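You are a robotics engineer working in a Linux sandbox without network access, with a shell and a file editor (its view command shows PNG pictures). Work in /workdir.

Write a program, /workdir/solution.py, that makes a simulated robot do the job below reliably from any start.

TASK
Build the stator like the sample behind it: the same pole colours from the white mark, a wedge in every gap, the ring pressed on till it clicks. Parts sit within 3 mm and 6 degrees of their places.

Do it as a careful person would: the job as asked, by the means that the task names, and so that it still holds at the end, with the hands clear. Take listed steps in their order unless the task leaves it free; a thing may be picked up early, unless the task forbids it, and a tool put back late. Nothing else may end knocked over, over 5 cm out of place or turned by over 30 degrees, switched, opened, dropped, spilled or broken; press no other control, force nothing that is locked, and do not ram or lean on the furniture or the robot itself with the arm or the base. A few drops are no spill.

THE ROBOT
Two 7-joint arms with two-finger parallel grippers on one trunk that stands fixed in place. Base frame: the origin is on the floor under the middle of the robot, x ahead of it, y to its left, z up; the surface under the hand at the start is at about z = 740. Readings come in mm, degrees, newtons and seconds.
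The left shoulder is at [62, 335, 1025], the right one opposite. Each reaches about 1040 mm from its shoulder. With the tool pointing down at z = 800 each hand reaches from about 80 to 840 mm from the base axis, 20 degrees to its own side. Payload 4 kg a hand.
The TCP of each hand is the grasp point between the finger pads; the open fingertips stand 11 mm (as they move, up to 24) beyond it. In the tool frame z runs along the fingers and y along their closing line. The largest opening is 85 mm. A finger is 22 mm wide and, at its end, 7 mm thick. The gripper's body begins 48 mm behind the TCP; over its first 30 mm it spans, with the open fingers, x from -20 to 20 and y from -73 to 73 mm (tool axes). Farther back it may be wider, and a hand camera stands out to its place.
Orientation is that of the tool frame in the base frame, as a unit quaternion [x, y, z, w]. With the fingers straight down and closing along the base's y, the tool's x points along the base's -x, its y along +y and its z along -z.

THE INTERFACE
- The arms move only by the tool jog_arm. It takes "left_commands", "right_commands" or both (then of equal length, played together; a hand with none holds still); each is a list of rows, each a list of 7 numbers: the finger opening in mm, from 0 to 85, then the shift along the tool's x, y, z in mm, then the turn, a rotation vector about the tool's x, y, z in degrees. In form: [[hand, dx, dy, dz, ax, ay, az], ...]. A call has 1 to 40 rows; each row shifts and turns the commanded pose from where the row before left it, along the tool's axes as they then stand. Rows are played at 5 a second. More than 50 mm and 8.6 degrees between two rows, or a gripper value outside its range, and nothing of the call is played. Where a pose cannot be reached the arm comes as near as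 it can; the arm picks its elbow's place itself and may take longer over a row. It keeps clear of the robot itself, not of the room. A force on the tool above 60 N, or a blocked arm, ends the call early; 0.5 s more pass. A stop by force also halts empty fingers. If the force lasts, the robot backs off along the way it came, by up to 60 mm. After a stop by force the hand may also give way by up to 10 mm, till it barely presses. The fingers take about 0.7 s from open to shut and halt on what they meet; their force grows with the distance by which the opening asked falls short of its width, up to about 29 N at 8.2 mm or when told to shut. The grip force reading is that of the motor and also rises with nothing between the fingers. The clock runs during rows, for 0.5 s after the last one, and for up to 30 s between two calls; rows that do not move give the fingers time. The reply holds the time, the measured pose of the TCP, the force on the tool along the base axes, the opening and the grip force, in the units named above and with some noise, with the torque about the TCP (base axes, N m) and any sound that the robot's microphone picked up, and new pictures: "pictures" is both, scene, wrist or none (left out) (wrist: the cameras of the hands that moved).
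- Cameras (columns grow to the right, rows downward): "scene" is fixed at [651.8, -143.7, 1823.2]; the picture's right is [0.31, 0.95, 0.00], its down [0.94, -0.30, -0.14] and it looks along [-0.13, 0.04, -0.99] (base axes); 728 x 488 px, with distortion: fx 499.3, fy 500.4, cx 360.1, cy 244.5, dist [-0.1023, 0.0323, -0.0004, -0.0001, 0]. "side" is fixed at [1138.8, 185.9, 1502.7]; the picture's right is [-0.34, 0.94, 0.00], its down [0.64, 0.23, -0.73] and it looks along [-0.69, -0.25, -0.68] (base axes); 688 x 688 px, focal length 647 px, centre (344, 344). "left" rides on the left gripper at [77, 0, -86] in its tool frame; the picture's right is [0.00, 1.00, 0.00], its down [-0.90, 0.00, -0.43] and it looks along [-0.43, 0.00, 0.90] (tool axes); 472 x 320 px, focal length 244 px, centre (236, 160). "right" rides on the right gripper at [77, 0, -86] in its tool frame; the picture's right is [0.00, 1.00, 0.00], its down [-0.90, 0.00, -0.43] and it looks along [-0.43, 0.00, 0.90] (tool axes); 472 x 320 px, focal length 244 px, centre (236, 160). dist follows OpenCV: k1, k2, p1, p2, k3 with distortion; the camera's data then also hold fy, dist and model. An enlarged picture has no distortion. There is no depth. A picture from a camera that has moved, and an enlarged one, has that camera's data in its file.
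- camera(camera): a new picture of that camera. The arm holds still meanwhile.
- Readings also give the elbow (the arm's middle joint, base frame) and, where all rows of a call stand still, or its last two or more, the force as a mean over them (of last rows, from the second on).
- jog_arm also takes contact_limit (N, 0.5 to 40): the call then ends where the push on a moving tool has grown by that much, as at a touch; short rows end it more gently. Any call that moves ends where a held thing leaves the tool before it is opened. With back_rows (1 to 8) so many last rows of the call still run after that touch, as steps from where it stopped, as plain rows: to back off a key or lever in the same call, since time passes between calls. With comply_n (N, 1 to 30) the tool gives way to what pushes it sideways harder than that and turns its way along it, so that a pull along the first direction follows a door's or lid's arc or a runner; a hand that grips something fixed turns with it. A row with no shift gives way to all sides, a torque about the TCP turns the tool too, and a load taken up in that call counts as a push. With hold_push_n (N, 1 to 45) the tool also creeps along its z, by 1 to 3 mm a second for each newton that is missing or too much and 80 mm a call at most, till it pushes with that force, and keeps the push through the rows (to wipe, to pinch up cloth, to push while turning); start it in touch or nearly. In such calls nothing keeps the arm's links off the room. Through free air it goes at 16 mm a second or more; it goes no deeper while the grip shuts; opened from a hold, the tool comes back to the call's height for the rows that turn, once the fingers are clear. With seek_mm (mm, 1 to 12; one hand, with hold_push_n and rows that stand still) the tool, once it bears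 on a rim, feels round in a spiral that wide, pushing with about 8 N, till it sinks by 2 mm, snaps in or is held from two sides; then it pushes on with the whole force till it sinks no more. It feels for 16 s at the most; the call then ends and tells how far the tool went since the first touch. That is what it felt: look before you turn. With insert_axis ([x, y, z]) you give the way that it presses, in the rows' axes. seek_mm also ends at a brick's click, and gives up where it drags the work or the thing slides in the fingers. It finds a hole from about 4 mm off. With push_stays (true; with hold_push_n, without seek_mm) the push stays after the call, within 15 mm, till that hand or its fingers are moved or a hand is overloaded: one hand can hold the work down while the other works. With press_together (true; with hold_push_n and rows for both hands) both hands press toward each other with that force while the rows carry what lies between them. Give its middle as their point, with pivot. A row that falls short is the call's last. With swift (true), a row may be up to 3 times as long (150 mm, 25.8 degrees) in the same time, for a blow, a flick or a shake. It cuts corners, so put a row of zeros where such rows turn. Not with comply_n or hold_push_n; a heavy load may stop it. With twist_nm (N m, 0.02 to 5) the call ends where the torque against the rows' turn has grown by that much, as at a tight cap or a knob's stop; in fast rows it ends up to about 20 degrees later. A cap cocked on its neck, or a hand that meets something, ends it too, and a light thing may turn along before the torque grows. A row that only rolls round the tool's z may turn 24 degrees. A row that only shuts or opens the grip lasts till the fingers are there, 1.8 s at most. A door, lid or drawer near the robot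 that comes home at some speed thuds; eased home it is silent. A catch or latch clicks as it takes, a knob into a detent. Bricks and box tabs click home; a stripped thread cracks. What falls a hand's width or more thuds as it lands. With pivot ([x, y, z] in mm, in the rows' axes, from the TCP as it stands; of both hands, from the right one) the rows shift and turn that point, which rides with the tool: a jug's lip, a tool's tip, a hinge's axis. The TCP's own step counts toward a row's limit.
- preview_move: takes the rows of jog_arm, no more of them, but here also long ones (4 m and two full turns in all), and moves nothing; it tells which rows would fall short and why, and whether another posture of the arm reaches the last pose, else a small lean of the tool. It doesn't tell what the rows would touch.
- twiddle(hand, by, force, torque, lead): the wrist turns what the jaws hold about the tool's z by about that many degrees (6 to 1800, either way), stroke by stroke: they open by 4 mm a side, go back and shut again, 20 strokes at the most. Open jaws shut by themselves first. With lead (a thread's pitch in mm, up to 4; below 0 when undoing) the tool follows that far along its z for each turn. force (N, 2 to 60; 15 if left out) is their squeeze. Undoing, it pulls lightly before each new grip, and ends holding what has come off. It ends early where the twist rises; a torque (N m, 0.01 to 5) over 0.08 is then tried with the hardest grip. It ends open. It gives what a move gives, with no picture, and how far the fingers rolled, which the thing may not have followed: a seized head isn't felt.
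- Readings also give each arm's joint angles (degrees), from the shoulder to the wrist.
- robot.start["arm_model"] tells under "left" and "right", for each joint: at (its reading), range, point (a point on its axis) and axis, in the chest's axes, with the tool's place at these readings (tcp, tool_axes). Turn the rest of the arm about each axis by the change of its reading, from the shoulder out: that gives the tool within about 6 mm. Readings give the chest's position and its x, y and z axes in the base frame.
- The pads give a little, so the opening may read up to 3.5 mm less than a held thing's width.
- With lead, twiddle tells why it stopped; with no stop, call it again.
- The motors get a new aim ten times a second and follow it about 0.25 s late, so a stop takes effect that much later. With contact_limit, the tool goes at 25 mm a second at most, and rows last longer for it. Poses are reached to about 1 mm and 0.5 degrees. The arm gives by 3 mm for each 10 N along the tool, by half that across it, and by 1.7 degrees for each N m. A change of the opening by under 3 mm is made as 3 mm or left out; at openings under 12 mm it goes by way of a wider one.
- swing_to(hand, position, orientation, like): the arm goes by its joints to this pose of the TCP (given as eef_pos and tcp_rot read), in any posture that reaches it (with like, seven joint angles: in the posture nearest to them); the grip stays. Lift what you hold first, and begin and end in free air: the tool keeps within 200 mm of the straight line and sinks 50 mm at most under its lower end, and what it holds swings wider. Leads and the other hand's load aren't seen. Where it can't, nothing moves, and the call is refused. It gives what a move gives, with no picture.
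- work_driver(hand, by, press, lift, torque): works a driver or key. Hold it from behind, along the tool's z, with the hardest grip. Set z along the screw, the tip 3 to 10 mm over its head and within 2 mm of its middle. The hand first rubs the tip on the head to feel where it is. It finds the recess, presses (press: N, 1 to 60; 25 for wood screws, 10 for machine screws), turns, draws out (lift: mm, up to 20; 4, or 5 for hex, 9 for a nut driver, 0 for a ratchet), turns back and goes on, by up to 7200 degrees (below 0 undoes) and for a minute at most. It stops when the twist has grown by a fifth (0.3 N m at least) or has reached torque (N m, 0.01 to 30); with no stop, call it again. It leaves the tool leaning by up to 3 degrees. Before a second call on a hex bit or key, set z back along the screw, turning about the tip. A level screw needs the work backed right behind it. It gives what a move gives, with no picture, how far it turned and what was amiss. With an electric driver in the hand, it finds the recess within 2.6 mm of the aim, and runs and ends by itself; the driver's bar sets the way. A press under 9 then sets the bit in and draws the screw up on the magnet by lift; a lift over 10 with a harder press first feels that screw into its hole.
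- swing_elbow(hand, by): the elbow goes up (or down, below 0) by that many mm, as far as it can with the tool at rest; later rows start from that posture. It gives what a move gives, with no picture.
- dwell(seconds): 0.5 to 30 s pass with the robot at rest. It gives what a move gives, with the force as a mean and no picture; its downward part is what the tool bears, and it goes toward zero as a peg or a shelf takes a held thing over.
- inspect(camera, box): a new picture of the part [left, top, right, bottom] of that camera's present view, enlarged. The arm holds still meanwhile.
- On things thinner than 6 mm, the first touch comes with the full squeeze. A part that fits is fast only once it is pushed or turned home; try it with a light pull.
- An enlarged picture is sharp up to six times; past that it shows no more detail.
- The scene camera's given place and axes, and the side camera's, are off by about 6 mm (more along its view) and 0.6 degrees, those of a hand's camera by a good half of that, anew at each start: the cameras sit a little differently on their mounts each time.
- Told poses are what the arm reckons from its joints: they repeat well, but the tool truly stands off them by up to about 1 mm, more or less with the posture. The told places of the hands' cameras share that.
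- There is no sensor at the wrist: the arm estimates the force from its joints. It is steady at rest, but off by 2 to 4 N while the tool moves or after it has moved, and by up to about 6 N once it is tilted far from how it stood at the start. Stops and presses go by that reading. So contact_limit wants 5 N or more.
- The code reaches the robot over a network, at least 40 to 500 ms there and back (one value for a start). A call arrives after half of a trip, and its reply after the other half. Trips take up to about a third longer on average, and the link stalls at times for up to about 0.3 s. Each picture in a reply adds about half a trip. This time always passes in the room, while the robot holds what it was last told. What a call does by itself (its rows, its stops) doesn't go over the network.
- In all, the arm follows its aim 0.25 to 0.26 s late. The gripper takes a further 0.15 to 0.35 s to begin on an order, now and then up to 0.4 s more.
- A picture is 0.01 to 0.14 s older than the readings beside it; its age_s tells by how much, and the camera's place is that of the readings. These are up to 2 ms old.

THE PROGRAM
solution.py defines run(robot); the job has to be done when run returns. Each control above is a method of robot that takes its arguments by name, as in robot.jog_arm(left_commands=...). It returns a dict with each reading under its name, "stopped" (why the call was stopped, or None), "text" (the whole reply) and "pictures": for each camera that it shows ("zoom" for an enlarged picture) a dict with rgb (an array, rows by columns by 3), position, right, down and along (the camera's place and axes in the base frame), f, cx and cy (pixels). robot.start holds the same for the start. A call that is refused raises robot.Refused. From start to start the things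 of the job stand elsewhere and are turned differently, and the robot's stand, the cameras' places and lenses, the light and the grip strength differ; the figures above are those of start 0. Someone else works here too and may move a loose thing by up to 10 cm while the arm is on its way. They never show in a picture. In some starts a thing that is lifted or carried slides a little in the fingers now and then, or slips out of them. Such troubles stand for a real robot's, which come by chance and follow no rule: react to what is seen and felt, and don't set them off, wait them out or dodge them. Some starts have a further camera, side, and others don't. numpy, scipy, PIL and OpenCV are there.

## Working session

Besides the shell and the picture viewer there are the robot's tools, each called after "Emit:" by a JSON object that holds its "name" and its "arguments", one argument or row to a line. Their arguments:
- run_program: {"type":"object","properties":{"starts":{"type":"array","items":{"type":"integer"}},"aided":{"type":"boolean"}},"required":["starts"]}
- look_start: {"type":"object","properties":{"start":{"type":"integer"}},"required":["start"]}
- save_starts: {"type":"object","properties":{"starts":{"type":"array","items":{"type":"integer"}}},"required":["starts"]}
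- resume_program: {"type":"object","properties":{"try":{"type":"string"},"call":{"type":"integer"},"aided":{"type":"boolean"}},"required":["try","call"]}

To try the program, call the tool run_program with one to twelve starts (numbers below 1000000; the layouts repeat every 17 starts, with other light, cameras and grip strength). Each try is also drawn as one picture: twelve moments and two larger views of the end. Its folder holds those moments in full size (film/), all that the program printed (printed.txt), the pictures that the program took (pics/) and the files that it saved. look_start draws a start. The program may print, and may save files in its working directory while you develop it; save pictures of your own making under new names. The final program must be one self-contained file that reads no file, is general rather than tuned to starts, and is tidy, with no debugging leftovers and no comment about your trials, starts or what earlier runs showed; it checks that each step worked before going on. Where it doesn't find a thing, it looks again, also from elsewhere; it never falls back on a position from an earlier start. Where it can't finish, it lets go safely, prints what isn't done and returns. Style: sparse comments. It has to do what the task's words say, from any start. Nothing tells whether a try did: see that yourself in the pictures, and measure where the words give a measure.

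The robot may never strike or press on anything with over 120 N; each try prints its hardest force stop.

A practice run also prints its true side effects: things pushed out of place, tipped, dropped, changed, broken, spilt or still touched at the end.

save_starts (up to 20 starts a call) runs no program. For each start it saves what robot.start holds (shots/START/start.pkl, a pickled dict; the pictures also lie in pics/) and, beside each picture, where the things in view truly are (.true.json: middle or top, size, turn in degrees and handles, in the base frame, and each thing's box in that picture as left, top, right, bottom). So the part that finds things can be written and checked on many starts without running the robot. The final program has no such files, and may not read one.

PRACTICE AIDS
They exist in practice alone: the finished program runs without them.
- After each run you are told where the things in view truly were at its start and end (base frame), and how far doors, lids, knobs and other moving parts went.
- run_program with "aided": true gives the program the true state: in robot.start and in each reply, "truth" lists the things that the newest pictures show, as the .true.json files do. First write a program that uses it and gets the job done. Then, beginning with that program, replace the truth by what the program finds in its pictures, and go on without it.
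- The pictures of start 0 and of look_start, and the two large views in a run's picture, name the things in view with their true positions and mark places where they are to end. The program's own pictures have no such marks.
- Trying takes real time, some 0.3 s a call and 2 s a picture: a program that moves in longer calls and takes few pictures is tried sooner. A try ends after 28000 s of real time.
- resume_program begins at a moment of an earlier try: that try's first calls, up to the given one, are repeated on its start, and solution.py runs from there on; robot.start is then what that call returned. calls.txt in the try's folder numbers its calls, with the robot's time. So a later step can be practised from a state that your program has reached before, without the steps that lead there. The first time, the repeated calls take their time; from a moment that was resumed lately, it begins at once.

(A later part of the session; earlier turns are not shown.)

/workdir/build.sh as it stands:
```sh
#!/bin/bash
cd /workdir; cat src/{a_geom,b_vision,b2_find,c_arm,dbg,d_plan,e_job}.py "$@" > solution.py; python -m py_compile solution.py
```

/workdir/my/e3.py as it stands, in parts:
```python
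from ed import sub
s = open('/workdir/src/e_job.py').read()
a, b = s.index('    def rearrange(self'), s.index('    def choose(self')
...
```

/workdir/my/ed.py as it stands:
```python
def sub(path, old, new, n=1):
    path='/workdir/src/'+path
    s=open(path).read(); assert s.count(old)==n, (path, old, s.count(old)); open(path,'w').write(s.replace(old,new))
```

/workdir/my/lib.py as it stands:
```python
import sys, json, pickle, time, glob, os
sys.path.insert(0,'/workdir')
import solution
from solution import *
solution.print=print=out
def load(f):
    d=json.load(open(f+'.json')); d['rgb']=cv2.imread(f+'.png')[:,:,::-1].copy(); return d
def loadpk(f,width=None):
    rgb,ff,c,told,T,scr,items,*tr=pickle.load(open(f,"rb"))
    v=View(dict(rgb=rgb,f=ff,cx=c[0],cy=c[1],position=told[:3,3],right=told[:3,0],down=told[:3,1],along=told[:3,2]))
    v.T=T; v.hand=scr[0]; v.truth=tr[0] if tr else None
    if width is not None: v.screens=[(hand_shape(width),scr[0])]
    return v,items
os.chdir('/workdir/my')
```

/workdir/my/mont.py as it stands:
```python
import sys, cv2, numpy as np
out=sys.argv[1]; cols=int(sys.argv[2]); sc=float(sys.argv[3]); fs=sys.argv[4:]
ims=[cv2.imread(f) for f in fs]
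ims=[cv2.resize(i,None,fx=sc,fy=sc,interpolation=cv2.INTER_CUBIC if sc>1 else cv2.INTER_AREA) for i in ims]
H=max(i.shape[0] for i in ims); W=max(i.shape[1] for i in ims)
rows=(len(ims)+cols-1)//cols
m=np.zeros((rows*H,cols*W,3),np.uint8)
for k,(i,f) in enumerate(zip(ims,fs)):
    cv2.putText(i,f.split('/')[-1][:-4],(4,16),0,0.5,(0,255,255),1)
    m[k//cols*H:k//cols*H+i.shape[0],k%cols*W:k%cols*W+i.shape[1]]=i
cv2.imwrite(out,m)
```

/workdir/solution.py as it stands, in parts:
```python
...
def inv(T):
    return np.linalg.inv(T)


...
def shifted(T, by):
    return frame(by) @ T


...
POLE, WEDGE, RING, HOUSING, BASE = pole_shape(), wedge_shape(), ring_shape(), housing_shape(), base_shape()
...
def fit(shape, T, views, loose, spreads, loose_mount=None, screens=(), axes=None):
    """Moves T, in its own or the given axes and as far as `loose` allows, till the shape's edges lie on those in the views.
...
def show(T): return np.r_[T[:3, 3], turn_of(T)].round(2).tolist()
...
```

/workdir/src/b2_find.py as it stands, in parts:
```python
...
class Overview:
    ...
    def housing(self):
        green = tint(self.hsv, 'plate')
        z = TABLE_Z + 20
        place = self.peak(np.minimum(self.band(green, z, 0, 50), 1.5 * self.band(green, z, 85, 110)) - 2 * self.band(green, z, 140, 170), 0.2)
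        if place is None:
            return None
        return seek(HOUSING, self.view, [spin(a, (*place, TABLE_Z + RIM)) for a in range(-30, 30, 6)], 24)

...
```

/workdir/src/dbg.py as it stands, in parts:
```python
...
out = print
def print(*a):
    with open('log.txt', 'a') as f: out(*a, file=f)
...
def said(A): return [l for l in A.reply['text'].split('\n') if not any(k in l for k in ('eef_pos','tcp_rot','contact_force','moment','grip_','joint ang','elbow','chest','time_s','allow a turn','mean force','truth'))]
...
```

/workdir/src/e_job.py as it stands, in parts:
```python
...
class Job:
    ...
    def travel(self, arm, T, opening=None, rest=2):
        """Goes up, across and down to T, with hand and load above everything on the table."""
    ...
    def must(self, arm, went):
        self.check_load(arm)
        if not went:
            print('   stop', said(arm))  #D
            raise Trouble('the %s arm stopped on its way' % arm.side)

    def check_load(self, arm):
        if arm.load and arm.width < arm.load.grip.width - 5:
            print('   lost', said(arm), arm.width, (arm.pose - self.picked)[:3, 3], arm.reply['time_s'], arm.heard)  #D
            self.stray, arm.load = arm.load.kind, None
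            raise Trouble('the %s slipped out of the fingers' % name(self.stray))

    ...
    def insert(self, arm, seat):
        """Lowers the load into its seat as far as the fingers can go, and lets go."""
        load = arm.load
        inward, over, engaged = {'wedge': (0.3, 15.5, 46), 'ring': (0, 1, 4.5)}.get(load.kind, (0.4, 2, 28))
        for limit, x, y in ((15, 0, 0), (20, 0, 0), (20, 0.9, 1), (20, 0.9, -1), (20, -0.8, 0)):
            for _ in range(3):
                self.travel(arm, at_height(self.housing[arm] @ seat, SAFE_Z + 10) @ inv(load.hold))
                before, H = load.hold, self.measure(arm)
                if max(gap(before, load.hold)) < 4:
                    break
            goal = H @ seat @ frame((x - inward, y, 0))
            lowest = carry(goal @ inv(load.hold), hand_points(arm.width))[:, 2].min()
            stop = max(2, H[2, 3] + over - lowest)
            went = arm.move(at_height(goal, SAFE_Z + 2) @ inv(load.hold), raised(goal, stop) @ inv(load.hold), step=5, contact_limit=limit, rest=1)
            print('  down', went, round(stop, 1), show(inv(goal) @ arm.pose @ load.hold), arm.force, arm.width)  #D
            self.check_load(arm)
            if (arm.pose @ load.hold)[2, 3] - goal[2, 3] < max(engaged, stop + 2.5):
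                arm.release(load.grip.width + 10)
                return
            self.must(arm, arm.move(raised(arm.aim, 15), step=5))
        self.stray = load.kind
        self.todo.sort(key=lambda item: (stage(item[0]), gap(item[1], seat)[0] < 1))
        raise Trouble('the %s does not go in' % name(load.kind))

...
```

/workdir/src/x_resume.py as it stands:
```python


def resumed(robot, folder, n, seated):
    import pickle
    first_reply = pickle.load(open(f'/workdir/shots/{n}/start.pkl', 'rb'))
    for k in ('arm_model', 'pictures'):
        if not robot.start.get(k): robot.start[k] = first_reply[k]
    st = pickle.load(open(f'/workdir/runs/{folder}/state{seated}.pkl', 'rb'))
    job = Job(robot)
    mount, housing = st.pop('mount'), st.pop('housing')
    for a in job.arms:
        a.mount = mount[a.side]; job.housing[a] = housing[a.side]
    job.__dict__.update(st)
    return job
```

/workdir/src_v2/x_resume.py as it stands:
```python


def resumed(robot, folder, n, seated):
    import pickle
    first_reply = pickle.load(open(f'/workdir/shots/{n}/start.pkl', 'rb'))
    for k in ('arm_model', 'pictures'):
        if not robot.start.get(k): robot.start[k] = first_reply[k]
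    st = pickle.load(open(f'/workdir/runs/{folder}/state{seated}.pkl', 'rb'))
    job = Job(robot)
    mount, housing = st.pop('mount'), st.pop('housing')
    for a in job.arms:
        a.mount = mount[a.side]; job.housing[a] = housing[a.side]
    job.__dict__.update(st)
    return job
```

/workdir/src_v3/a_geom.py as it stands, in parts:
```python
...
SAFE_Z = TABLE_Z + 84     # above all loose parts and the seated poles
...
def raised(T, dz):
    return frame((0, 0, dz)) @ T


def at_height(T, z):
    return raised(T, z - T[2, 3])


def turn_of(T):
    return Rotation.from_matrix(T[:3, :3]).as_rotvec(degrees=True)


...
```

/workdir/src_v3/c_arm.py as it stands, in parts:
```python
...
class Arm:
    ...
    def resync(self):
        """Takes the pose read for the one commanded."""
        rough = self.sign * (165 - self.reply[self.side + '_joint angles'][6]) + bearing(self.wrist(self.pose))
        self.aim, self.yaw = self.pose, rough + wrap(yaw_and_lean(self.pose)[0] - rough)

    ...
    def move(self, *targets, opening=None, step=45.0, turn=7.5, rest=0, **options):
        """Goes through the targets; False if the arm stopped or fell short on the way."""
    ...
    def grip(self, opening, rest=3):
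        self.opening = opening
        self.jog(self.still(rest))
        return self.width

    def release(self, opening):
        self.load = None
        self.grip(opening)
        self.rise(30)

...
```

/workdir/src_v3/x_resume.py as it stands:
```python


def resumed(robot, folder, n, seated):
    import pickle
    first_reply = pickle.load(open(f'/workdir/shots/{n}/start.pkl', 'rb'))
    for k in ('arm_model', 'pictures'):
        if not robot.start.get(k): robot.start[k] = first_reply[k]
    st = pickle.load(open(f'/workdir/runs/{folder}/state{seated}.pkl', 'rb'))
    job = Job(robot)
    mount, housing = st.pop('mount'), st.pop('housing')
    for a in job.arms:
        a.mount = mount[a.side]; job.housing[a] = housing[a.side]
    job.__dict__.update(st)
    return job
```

```bash
cd /workdir/my && cat > t18.py <<'EOF'
import re,glob,sys,numpy as np,collections
rows=[]
for f in sorted(g for p in sys.argv[1:] for g in glob.glob('../runs/%s/log.txt'%p)):
    H={}; 
    for l in open(f):
        if m:=re.match(r'(left|right) housing (\[.*?\])',l): H[m[1]]=np.array(eval(m[2]))
        if m:=re.match(r'(\w+) to (-?\d+) by (\w+)',l): kind=m[1]; n=0
        if m:=re.match(r'  plan (\w+) .* w ([\d.]+) tilt (\d+) (\d+) twist (-?\d+) (-?\d+) goal \[ *([-\d.]+) +([-\d.]+)',l): arm=m[1]; w=float(m[2]); tilt=int(m[4]); tw=int(m[6]); goal=np.array([float(m[7]),float(m[8])])
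        if m:=re.match(r'  measure (\[.*?\]) ([\d.]+) H (\[.*?\]).*ERR (\[.*?\]) (-?\d+) tilt (\d+)',l): d=eval(m[1]); dH=np.array(eval(m[3])); e=np.array(eval(m[4])); ey=int(m[5]); et=int(m[6])
        if m:=re.match(r'  down (\w+) ([\d.]+) (\[.*?\])',l):
            n+=1; r=eval(m[3]); c=H[arm][:2]; true=np.round((c-(555,-20))/50)*50+(555,-20)
            u=(goal-c)/np.linalg.norm(goal-c); v=np.array([-u[1],u[0]])
            rel=e[:2]-(c-true)
            rows.append((f[8:-8],kind,n,arm,w,tilt,tw,round(np.degrees(np.arctan2(u[1],u[0]))),m[1],r[2],round(rel@u,1),round(rel@v,1),ey,et,r[0],r[1]))
for k in ('pole','wedge','ring'):
    R=[r for r in rows if (r[1] if r[1] in('wedge','ring') else 'pole')==k]
    ok=lambda r:r[9]<{'pole':28,'wedge':46,'ring':4.5}[k]
    print(k,len(R),'first',sum(r[2]==1 for r in R),'first ok',sum(r[2]==1 and ok(r) for r in R),'rel radial',np.mean([r[10] for r in R]).round(2),np.std([r[10] for r in R]).round(2),'tang',np.std([r[11] for r in R]).round(2))
    for r in R:
        if not ok(r) and r[9]<70 and r[0]+r[1] not in ('021_start6wedge','021_start11wedge'): print('  ',*r)
EOF
python t18.py '021_*' '022_*'; grep -E "^(survey|blue)" ../runs/022_start11/log.txt | cut -c1-330
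```

```text
pole 130 first 110 first ok 101 rel radial -0.84 0.41 tang 1.06
   021_start11 yellow 1 left 24.8 8 -156 -119 False 37.23 -1.0 -0.9 0 1 0.7 0.07
   021_start11 yellow 2 left 24.8 8 -156 -119 False 38.32 -0.6 -0.7 -1 0 -0.14 -0.01
   021_start11 yellow 3 left 24.8 8 -156 -119 False 39.35 -0.7 -1.4 -2 1 -0.71 0.43
   021_start15 red 1 left 24.8 8 -44 -180 False 36.32 -0.7 0.8 -1 0 -0.04 0.7
   021_start15 red 2 left 24.8 8 -44 -180 False 37.81 -0.7 1.1 -1 0 -2.22 0.24
   021_start16 blue 1 left 24.8 0 -106 120 False 37.72 -0.9 0.3 0 1 -0.69 0.36
   021_start3 yellow 1 left 24.8 8 -156 -120 False 38.2 -1.1 -1.3 -1 0 0.12 -0.18
   021_start3 yellow 2 left 24.8 8 -156 -120 False 38.5 -1.2 -0.8 -1 1 -0.74 0.04
   021_start3 yellow 3 left 24.8 8 -156 -120 False 40.54 -1.4 -0.8 -1 2 -0.99 0.53
   021_start5 red 1 left 24.8 16 133 -1 False 39.57 -0.4 2.4 -1 1 0.36 0.07
   021_start5 red 2 left 24.8 16 133 -1 False 37.79 -0.8 2.1 0 1 0.45 1.1
   021_start5 red 3 left 24.8 16 133 -1 False 39.5 -1.5 2.5 -1 2 -0.23 -0.58
   021_start5 red 4 left 24.8 16 133 -1 False 41.5 -0.8 2.0 -1 2 -0.36 -0.03
   021_start5 red 5 left 24.8 16 133 -1 False 38.32 -1.7 3.2 -1 2 1.24 1.18
   022_start1 blue 1 right 24.8 8 -3 120 False 37.65 -0.6 -1.2 0 1 -0.16 -0.84
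   022_start11 red 1 left 24.8 8 -44 -180 False 38.23 -1.4 1.5 0 0 -0.62 1.2
   022_start17 blue 1 left 24.8 0 90 120 False 36.0 -0.8 -0.7 0 1 -1.25 -0.83
   022_start2 red 1 left 24.8 8 131 0 False 37.29 -1.1 0.7 0 2 0.52 0.22
   022_start2 red 2 left 24.8 8 131 0 False 37.72 -1.0 0.5 0 0 0.64 0.29
   022_start2 red 3 left 24.8 8 131 0 False 37.43 -1.0 0.3 0 1 -0.1 -0.47
   022_start2 red 4 left 24.8 8 131 0 False 38.58 -0.5 1.0 0 1 -0.05 0.66
   022_start2 red 5 left 24.8 8 131 0 False 40.33 -0.3 1.1 0 1 -0.51 -2.24
wedge 199 first 117 first ok 92 rel radial 0.07 0.51 tang 0.42
   021_start5 wedge 1 right 23.2 0 80 151 False 63.01 0.0 -0.2 1 3 -0.12 -0.11
   021_start7 wedge 1 right 23.2 0 -99 -90 False 62.37 0.2 0.3 -1 0 0.94 -0.35
   022_start0 wedge 1 right 23.2 0 -87 -90 False 64.49 0.6 1.1 0 1 0.67 0.39
   022_start2 wedge 1 right 23.2 0 -103 -90 False 63.4 0.7 0.3 0 1 0.33 0.31
   022_start2 wedge 2 right 23.2 0 -103 -90 False 64.5 1.1 0.1 0 1 -0.16 -0.09
   022_start6 wedge 1 right 23.2 0 -98 -90 False 62.92 0.2 0.2 -4 1 0.83 -0.0
   022_start6 wedge 2 right 23.2 0 -98 -90 False 63.37 0.4 0.0 -4 1 0.02 -0.07
   022_start7 wedge 1 left 23.2 0 45 150 False 64.03 -0.3 0.2 0 3 -0.88 -0.1
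ring 13 first 13 first ok 13 rel radial -0.06 0.57 tang 0.64
survey [-6.  4.] [906. -34.] [('r', 712, 252), ('r', 684, 186), ('y', 552, 126), ('y', 746, 46), ('b', 516, 226), ('b', 629, 212), ('w', 544, -331), ('w', 512, -248), ('w', 716, -426), ('w', 499, -128), ('w', 564, -208), ('w', 516, -396), ('w', 436, 136), ('w', 434, 394), ('w', 429, 12), ('r', 719, -286)]
blue to 120 by left from [516. 226.] t 41.4
blue to -60 by left from [516. 226.] t 367.8
survey [-6.  4.] [909. -38.] [('b', 626, 214), ('w', 512, -246), ('w', 544, -331), ('w', 716, -421), ('w', 499, -128), ('w', 564, -208), ('w', 516, -396), ('w', 436, 134), ('w', 434, 394), ('w', 429, 12), ('r', 719, -286)]
blue to -60 by left from [626. 214.] t 418.9
```

```bash
cd /workdir/my && grep -E "housing" ../runs/021_start5/log.txt ../runs/022_start2/log.txt ../runs/021_start3/log.txt | cut -c1-200; grep -A1 -E "measure" ../runs/022_start2/log.txt | grep -- '->' | head -4;  cat > t19.py <<'EOF'
from lib import *
import solution
solution.print=lambda *a:None
for a in sys.argv[1:]:
    f=glob.glob('../runs/%s*.pkl'%a)[0]
    v,items=loadpk(f,25)
    H,P=items[:2]
    scr=[(POLE,P)]+[(POLE,T) for T in items[2:]]
    print(a,show(H))
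    res=[]
    for dx in (-2,0,2):
        for dy in (-2,0,2):
            T,s,_=fit(HOUSING,shifted(H,(dx,dy,0)),[v],[2,2,2,0.5,0.5,0.5],[1.5,1,0.6,0.4],screens=scr)
            res.append((round(s,2),np.round(show(inv(H)@T),1).tolist()))
    print('   ',sorted(res)[::-1][:3])
    print('   pole',show(P), [ (t['centre'],t['yaw'],t['tilt']) for t in v.truth['truth'] if t['centre'][2]>830])
EOF
python t19.py 021_start5/d015 021_start5/d016 022_start2/d011 022_start2/d012; python mont.py m1.jpg 2 1 ../runs/021_start5/d015*.jpg ../runs/022_start2/d012*.jpg
```

```text
../runs/021_start5/log.txt:left housing [605.55, -120.53, 807.21, 0.03, -0.01, -0.09] 0.76 mount [-0.95, -0.38, 2.51, -0.15, 0.06, -0.04]
../runs/021_start5/log.txt:right housing [604.92, -119.39, 807.84, 0.03, 0.0, 0.25] 0.83 mount [-3.17, -0.41, 7.63, -0.22, 0.06, 0.02]
../runs/022_start2/log.txt:left housing [554.87, -20.06, 807.32, 0.03, 0.01, 0.06] 0.9 mount [-2.73, -1.25, 3.37, -0.23, -0.24, -0.16]
../runs/022_start2/log.txt:right housing [554.95, -19.62, 807.58, 0.04, 0.02, -0.05] 0.9 mount [2.89, -2.65, 1.18, 0.0, 0.08, 0.06]
../runs/021_start3/log.txt:left housing [654.57, -69.82, 806.65, 0.07, 0.05, -0.05] 0.81 mount [0.89, 2.65, -2.71, 0.02, 0.12, 0.01]
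../runs/021_start3/log.txt:right housing [654.77, -70.11, 807.03, 0.06, 0.09, -0.18] 0.87 mount [-2.73, -1.46, -1.99, -0.02, 0.0, -0.07]
      -> 8 held
      -> 12 held
      -> 13 held
      -> 14 held
021_start5/d015 [605.77, -120.74, 807.33, -0.01, -0.04, 179.85]
    [(0.85, [-0.1, -0.1, 0.0, 0.0, -0.0, -0.0]), (0.84, [-0.0, 0.1, -0.1, 0.0, -0.1, -0.1]), (0.84, [-0.0, 0.0, -0.0, 0.0, -0.1, -0.1])]
   pole [652.97, -119.63, 834.88, -0.87, 0.41, -0.84] [([653.0, -121.0, 866.0], 0.0, 1)]
021_start5/d016 [605.37, -120.52, 807.1, -0.01, -0.05, 179.82]
    [(0.86, [0.2, 0.3, -0.3, -0.0, 0.0, -0.1]), (0.85, [0.0, 0.2, -0.1, -0.0, -0.0, -0.1]), (0.85, [-0.0, 0.1, -0.1, 0.0, -0.1, -0.1])]
   pole [652.61, -120.55, 833.73, -0.26, 0.36, -0.36] [([653.0, -122.0, 866.0], 0.0, 1)]Traceback (most recent call last):
  File "/workdir/my/t19.py", line 7, in <module>
    H,P=items[:2]
    ^^^
ValueError: not enough values to unpack (expected 2, got 1)
```

View /workdir/my/m1.jpg

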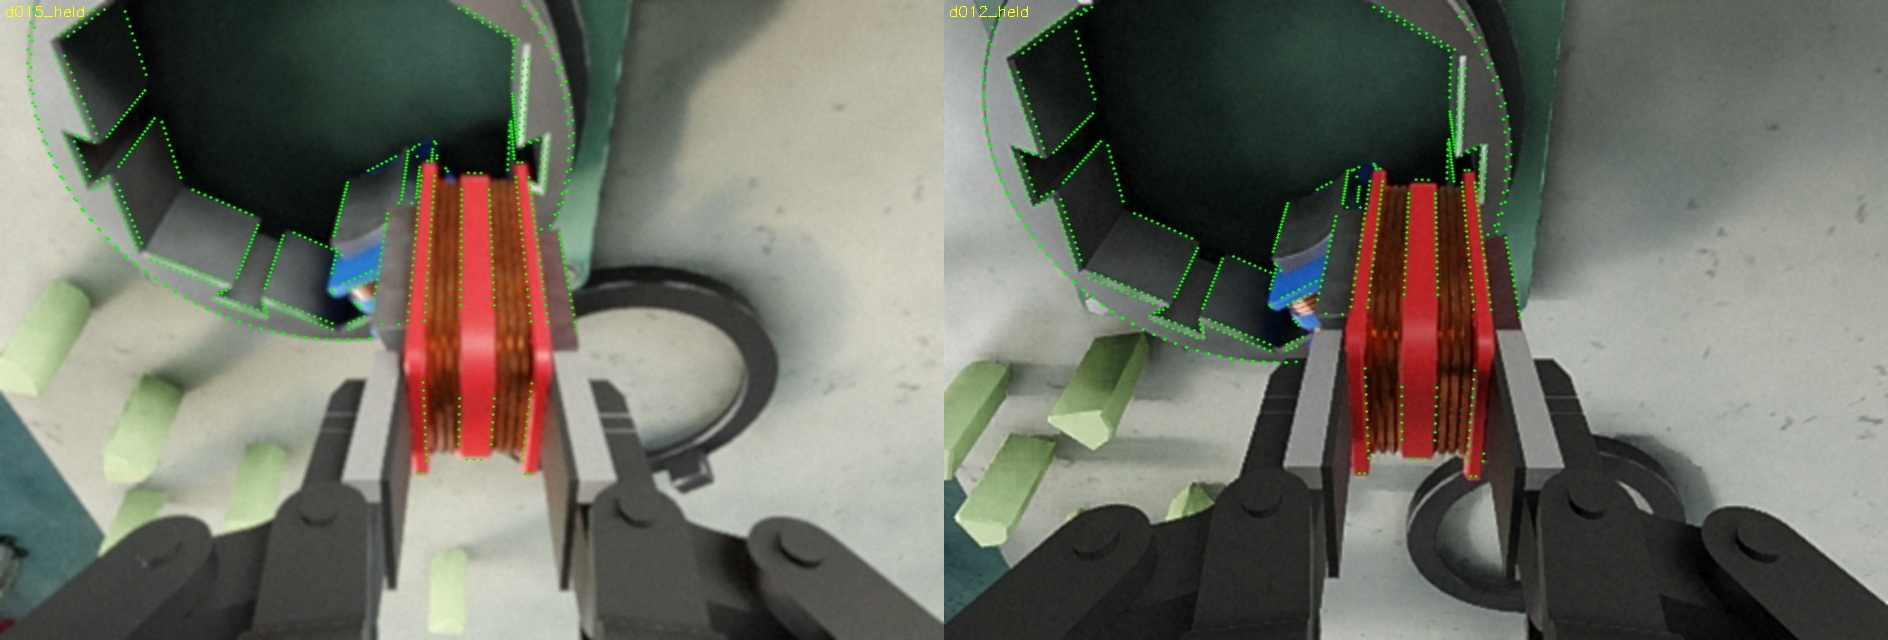

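```bash
cd /workdir && grep -n "contact_limit" runs/022_start2/calls.txt | cut -c1-200 | head -12; sed -n 1,3p runs/022_start2/calls.txt | cut -c1-250; grep -n "contact_limit" runs/021_start5/calls.txt | cut -c1-160 | head -12;  grep -n "contact_limit" runs/021_start3/calls.txt | cut -c1-160 | head -16
```

```text
1 4.9 s jog_arm
2 9.7 s jog_arm
3 9.9 s camera
```

```bash
cd /workdir && awk '$2>136 && $2<176' runs/022_start2/calls.txt | tr '\n' ';'; echo; awk '$2>181 && $2<200' runs/021_start5/calls.txt | tr '\n' ';'; grep -n -B3 -A1 "down False" runs/021_start3/log.txt | grep -E "predicted|down" | cut -c1-120 | head
```

```text
64 137.9 s jog_arm;65 143.3 s jog_arm;66 143.4 s inspect;67 146.9 s jog_arm;68 148.1 s jog_arm;69 149.9 s jog_arm;70 150.1 s inspect;71 153.8 s jog_arm;72 155.1 s jog_arm;73 156.9 s jog_arm;74 157.0 s inspect;75 160.8 s jog_arm;76 162.0 s jog_arm;77 163.9 s jog_arm;78 164.0 s inspect;79 167.7 s jog_arm;80 168.9 s jog_arm;81 170.8 s jog_arm;82 170.9 s inspect;83 174.4 s jog_arm;84 175.6 s jog_arm;
83 182.0 s jog_arm;84 189.1 s jog_arm;85 189.2 s inspect;86 192.6 s jog_arm;87 193.8 s jog_arm;88 195.4 s jog_arm;89 195.4 s inspect;90 199.0 s jog_arm;111:  down False 2 [0.12, -0.18, 38.2, 0.29, 0.01, -0.18] [-1.8  0.7 -2.7] 25.2
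112-  predicted ERR [-0.5, 1.8, 0.1] -1 tilt 1 252.0
116:  down False 2 [-0.74, 0.04, 38.5, -0.08, -0.16, -0.13] [-0.6  0.7 -2.7] 25.2
117-  predicted ERR [0.2, 1.9, 0.2] -1 tilt 2 258.9
121:  down False 2 [-0.99, 0.53, 40.54, 0.04, 0.18, 0.37] [-0.3  1.6 -1.8] 25.2
122-  predicted ERR [0.2, 2.2, 0.2] -1 tilt 1 265.6
```

```bash
cd /workdir && cat > src/exp6.py <<'EOF'


def run(robot):
    job = resumed(robot, '022_start2', 2, 1)
    arm = job.arms[0]
    arm.opening = 0
    start = arm.pose
    rep = lambda tag: out(tag, (arm.pose - start)[:3, 3].round(1), np.round(turn_of(arm.pose @ inv(start)), 1), arm.force, arm.reply['left_moment'], arm.width, said(arm))
    rep('at')
    T = start
    for k in range(6):
        arm.move(raised(start, -1.5 * (k + 1)), step=2, rest=2)
        rep('push %d' % k)
    r = robot.camera(camera='left')
    out([(t['name'], t['centre'], t['yaw'], t['tilt']) for t in r.get('truth', []) if 'pole' in t['name']])
EOF
./build.sh src/x_resume.py src/exp6.py
```

```text
(no output)
```

Emit:
{"name": "resume_program", "arguments": {
  "try": "022_start2",
  "call": 67,
  "aided": true
}}

```text
start 2: the program ran to its end; ended at 155 s after 7 calls; force stops 0; side effects: pole is still touched; picture: runs/023_start2/film.png
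truly, at the start (base frame, mm): red pole middle [605.0, 231.0, 773.0], turned -109.0 degrees; coil wedge middle [391.0, -169.0, 766.0], turned 96.0 degrees; yellow pole middle [413.0, 184.0, 773.0], turned 44.0 degrees; coil wedge middle [395.0, -219.0, 766.0], turned -49.0 degrees; blue pole middle [407.0, 348.0, 773.0], turned -156.0 degrees; coil wedge middle [409.0, -288.0, 766.0], turned 156.0 degrees; red pole middle [650.0, 361.0, 773.0], turned 69.0 degrees; coil wedge middle [462.0, -147.0, 766.0], turned -21.0 degrees; yellow pole middle [634.0, 140.0, 773.0], turned -71.0 degrees; coil wedge middle [476.0, -263.0, 766.0], turned -101.0 degrees; blue pole middle [411.0, 261.0, 773.0], turned -167.0 degrees; coil wedge middle [542.0, -242.0, 766.0], turned -142.0 degrees; locking ring middle [679.0, -287.0, 756.0], turned -84.0 degrees; sample stator middle [837.0, 131.0, 815.0], turned -122.0 degrees
truly, at the end (base frame, mm): red pole middle [603.0, -21.0, 817.0], turned 0.0 degrees; coil wedge middle [391.0, -169.0, 766.0], turned 96.0 degrees; yellow pole middle [413.0, 184.0, 773.0], turned 44.0 degrees; coil wedge middle [395.0, -219.0, 766.0], turned -49.0 degrees; blue pole middle [579.0, -61.0, 787.0], turned -60.0 degrees; coil wedge middle [409.0, -288.0, 766.0], turned 156.0 degrees; red pole middle [650.0, 361.0, 773.0], turned 69.0 degrees; coil wedge middle [462.0, -147.0, 766.0], turned -21.0 degrees; yellow pole middle [634.0, 140.0, 773.0], turned -71.0 degrees; coil wedge middle [476.0, -263.0, 766.0], turned -101.0 degrees; blue pole middle [411.0, 261.0, 773.0], turned -167.0 degrees; coil wedge middle [542.0, -242.0, 766.0], turned -142.0 degrees; locking ring middle [679.0, -287.0, 756.0], turned -84.0 degrees; sample stator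 middle [837.0, 131.0, 815.0], turned -122.0 degrees
at [0. 0. 0.] [-0. -0. -0.] [-0.2  1.3 -4.2] [0.14, -0.15, 0.19] 25.3 ["stopped in row 12 (left hand): the force on the tool changed by as much as was asked; the commanded pose now lies on the row's line, as far along as the tool got"]
push 0 [-0.2 -1.3  1.4] [-0.2 -0.2  0. ] [-1.6  2.1  1.3] [-0.04, -0.14, 0.09] 25.3 []
push 1 [-0.2 -1.2  1.3] [-0.3 -0.2  0. ] [-1.6  2.   2.8] [-0.05, -0.14, 0.08] 25.3 []
push 2 [-0.4 -0.1 -4.2] [ 0.2  0.  -0. ] [-0.3  2.8 -3.7] [0.2, -0.2, 0.18] 25.3 []
push 3 [-0.3 -0.2 -4.2] [ 0.2  0.  -0. ] [-1.3  3.8 -1.8] [0.24, -0.11, 0.16] 25.3 []
push 4 [ 0.  -0.3 -4.9] [ 0.2  0.  -0. ] [-1.7  4.2 -1.2] [0.22, -0.12, 0.16] 25.3 []
push 5 [-0.1 -0.2 -7.7] [ 0.1  0.1 -0. ] [ 0.   3.6 -2. ] [0.15, -0.04, 0.21] 25.3 []
[('red pole', [603.0, -21.0, 817.0], 0.0, 1), ('yellow pole', [413.0, 184.0, 773.0], 44.0, 0), ('blue pole', [579.0, -61.0, 787.0], -60.0, 0), ('red pole', [650.0, 361.0, 773.0], 69.0, 0), ('yellow pole', [634.0, 140.0, 773.0], -71.0, 0), ('blue pole', [411.0, 261.0, 773.0], -167.0, 0)]
```

```bash
cd /workdir && cat > my/e1.py <<'EOF'
from ed import sub
sub('e_job.py',"""        for limit, x, y in ((15, 0, 0), (20, 0, 0), (20, 0.9, 1), (20, 0.9, -1), (20, -0.8, 0)):
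            for _ in range(3):
                self.travel(arm, at_height(self.housing[arm] @ seat, SAFE_Z + 10) @ inv(load.hold))""","""        for x, y in ((0, 0), (0, 0), (0.6, 1.2), (0.6, -1.2), (-0.8, 0)):
            for _ in range(3):
                self.travel(arm, at_height(self.housing[arm] @ seat, SAFE_Z + 10) @ inv(load.hold))""")
sub('e_job.py',"""            went = arm.move(at_height(goal, SAFE_Z + 2) @ inv(load.hold), raised(goal, stop) @ inv(load.hold), step=5, contact_limit=limit, rest=1)
            print('  down', went, round(stop, 1), show(inv(goal) @ arm.pose @ load.hold), arm.force, arm.width)  #D
            self.check_load(arm)
            if (arm.pose @ load.hold)[2, 3] - goal[2, 3] < max(engaged, stop + 2.5):
                arm.release(load.grip.width + 10)
                return
            self.must(arm, arm.move(raised(arm.aim, 15), step=5))
""","""            self.must(arm, arm.move(at_height(goal, SAFE_Z + 1) @ inv(load.hold), step=4, rest=2))
            print('  entry', show(inv(goal) @ arm.pose @ load.hold))  #D
            arm.resync()
            T = raised(goal, stop) @ inv(load.hold)
            for step, limit in ((3.5, 14), (2, 17), (2, 20)):
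                went = arm.move(T, step=step, contact_limit=limit, rest=1)
                print('  down', went, round(stop, 1), show(inv(goal) @ arm.pose @ load.hold), arm.force, arm.width)  #D
                self.check_load(arm)
                if arm.pose[2, 3] - T[2, 3] < max(engaged - stop, 2.5):
                    return arm.release(load.grip.width + 10)
                guided = (0.6 * (arm.pose - T)[:3, 3]).clip(-0.7, 0.7)
                T = at_height(shifted(arm.pose, guided), T[2, 3])
            self.must(arm, arm.move(raised(arm.aim, 15), step=5))
""")
EOF
(cd my; python e1.py); ./build.sh
```

```text
(no output)
```

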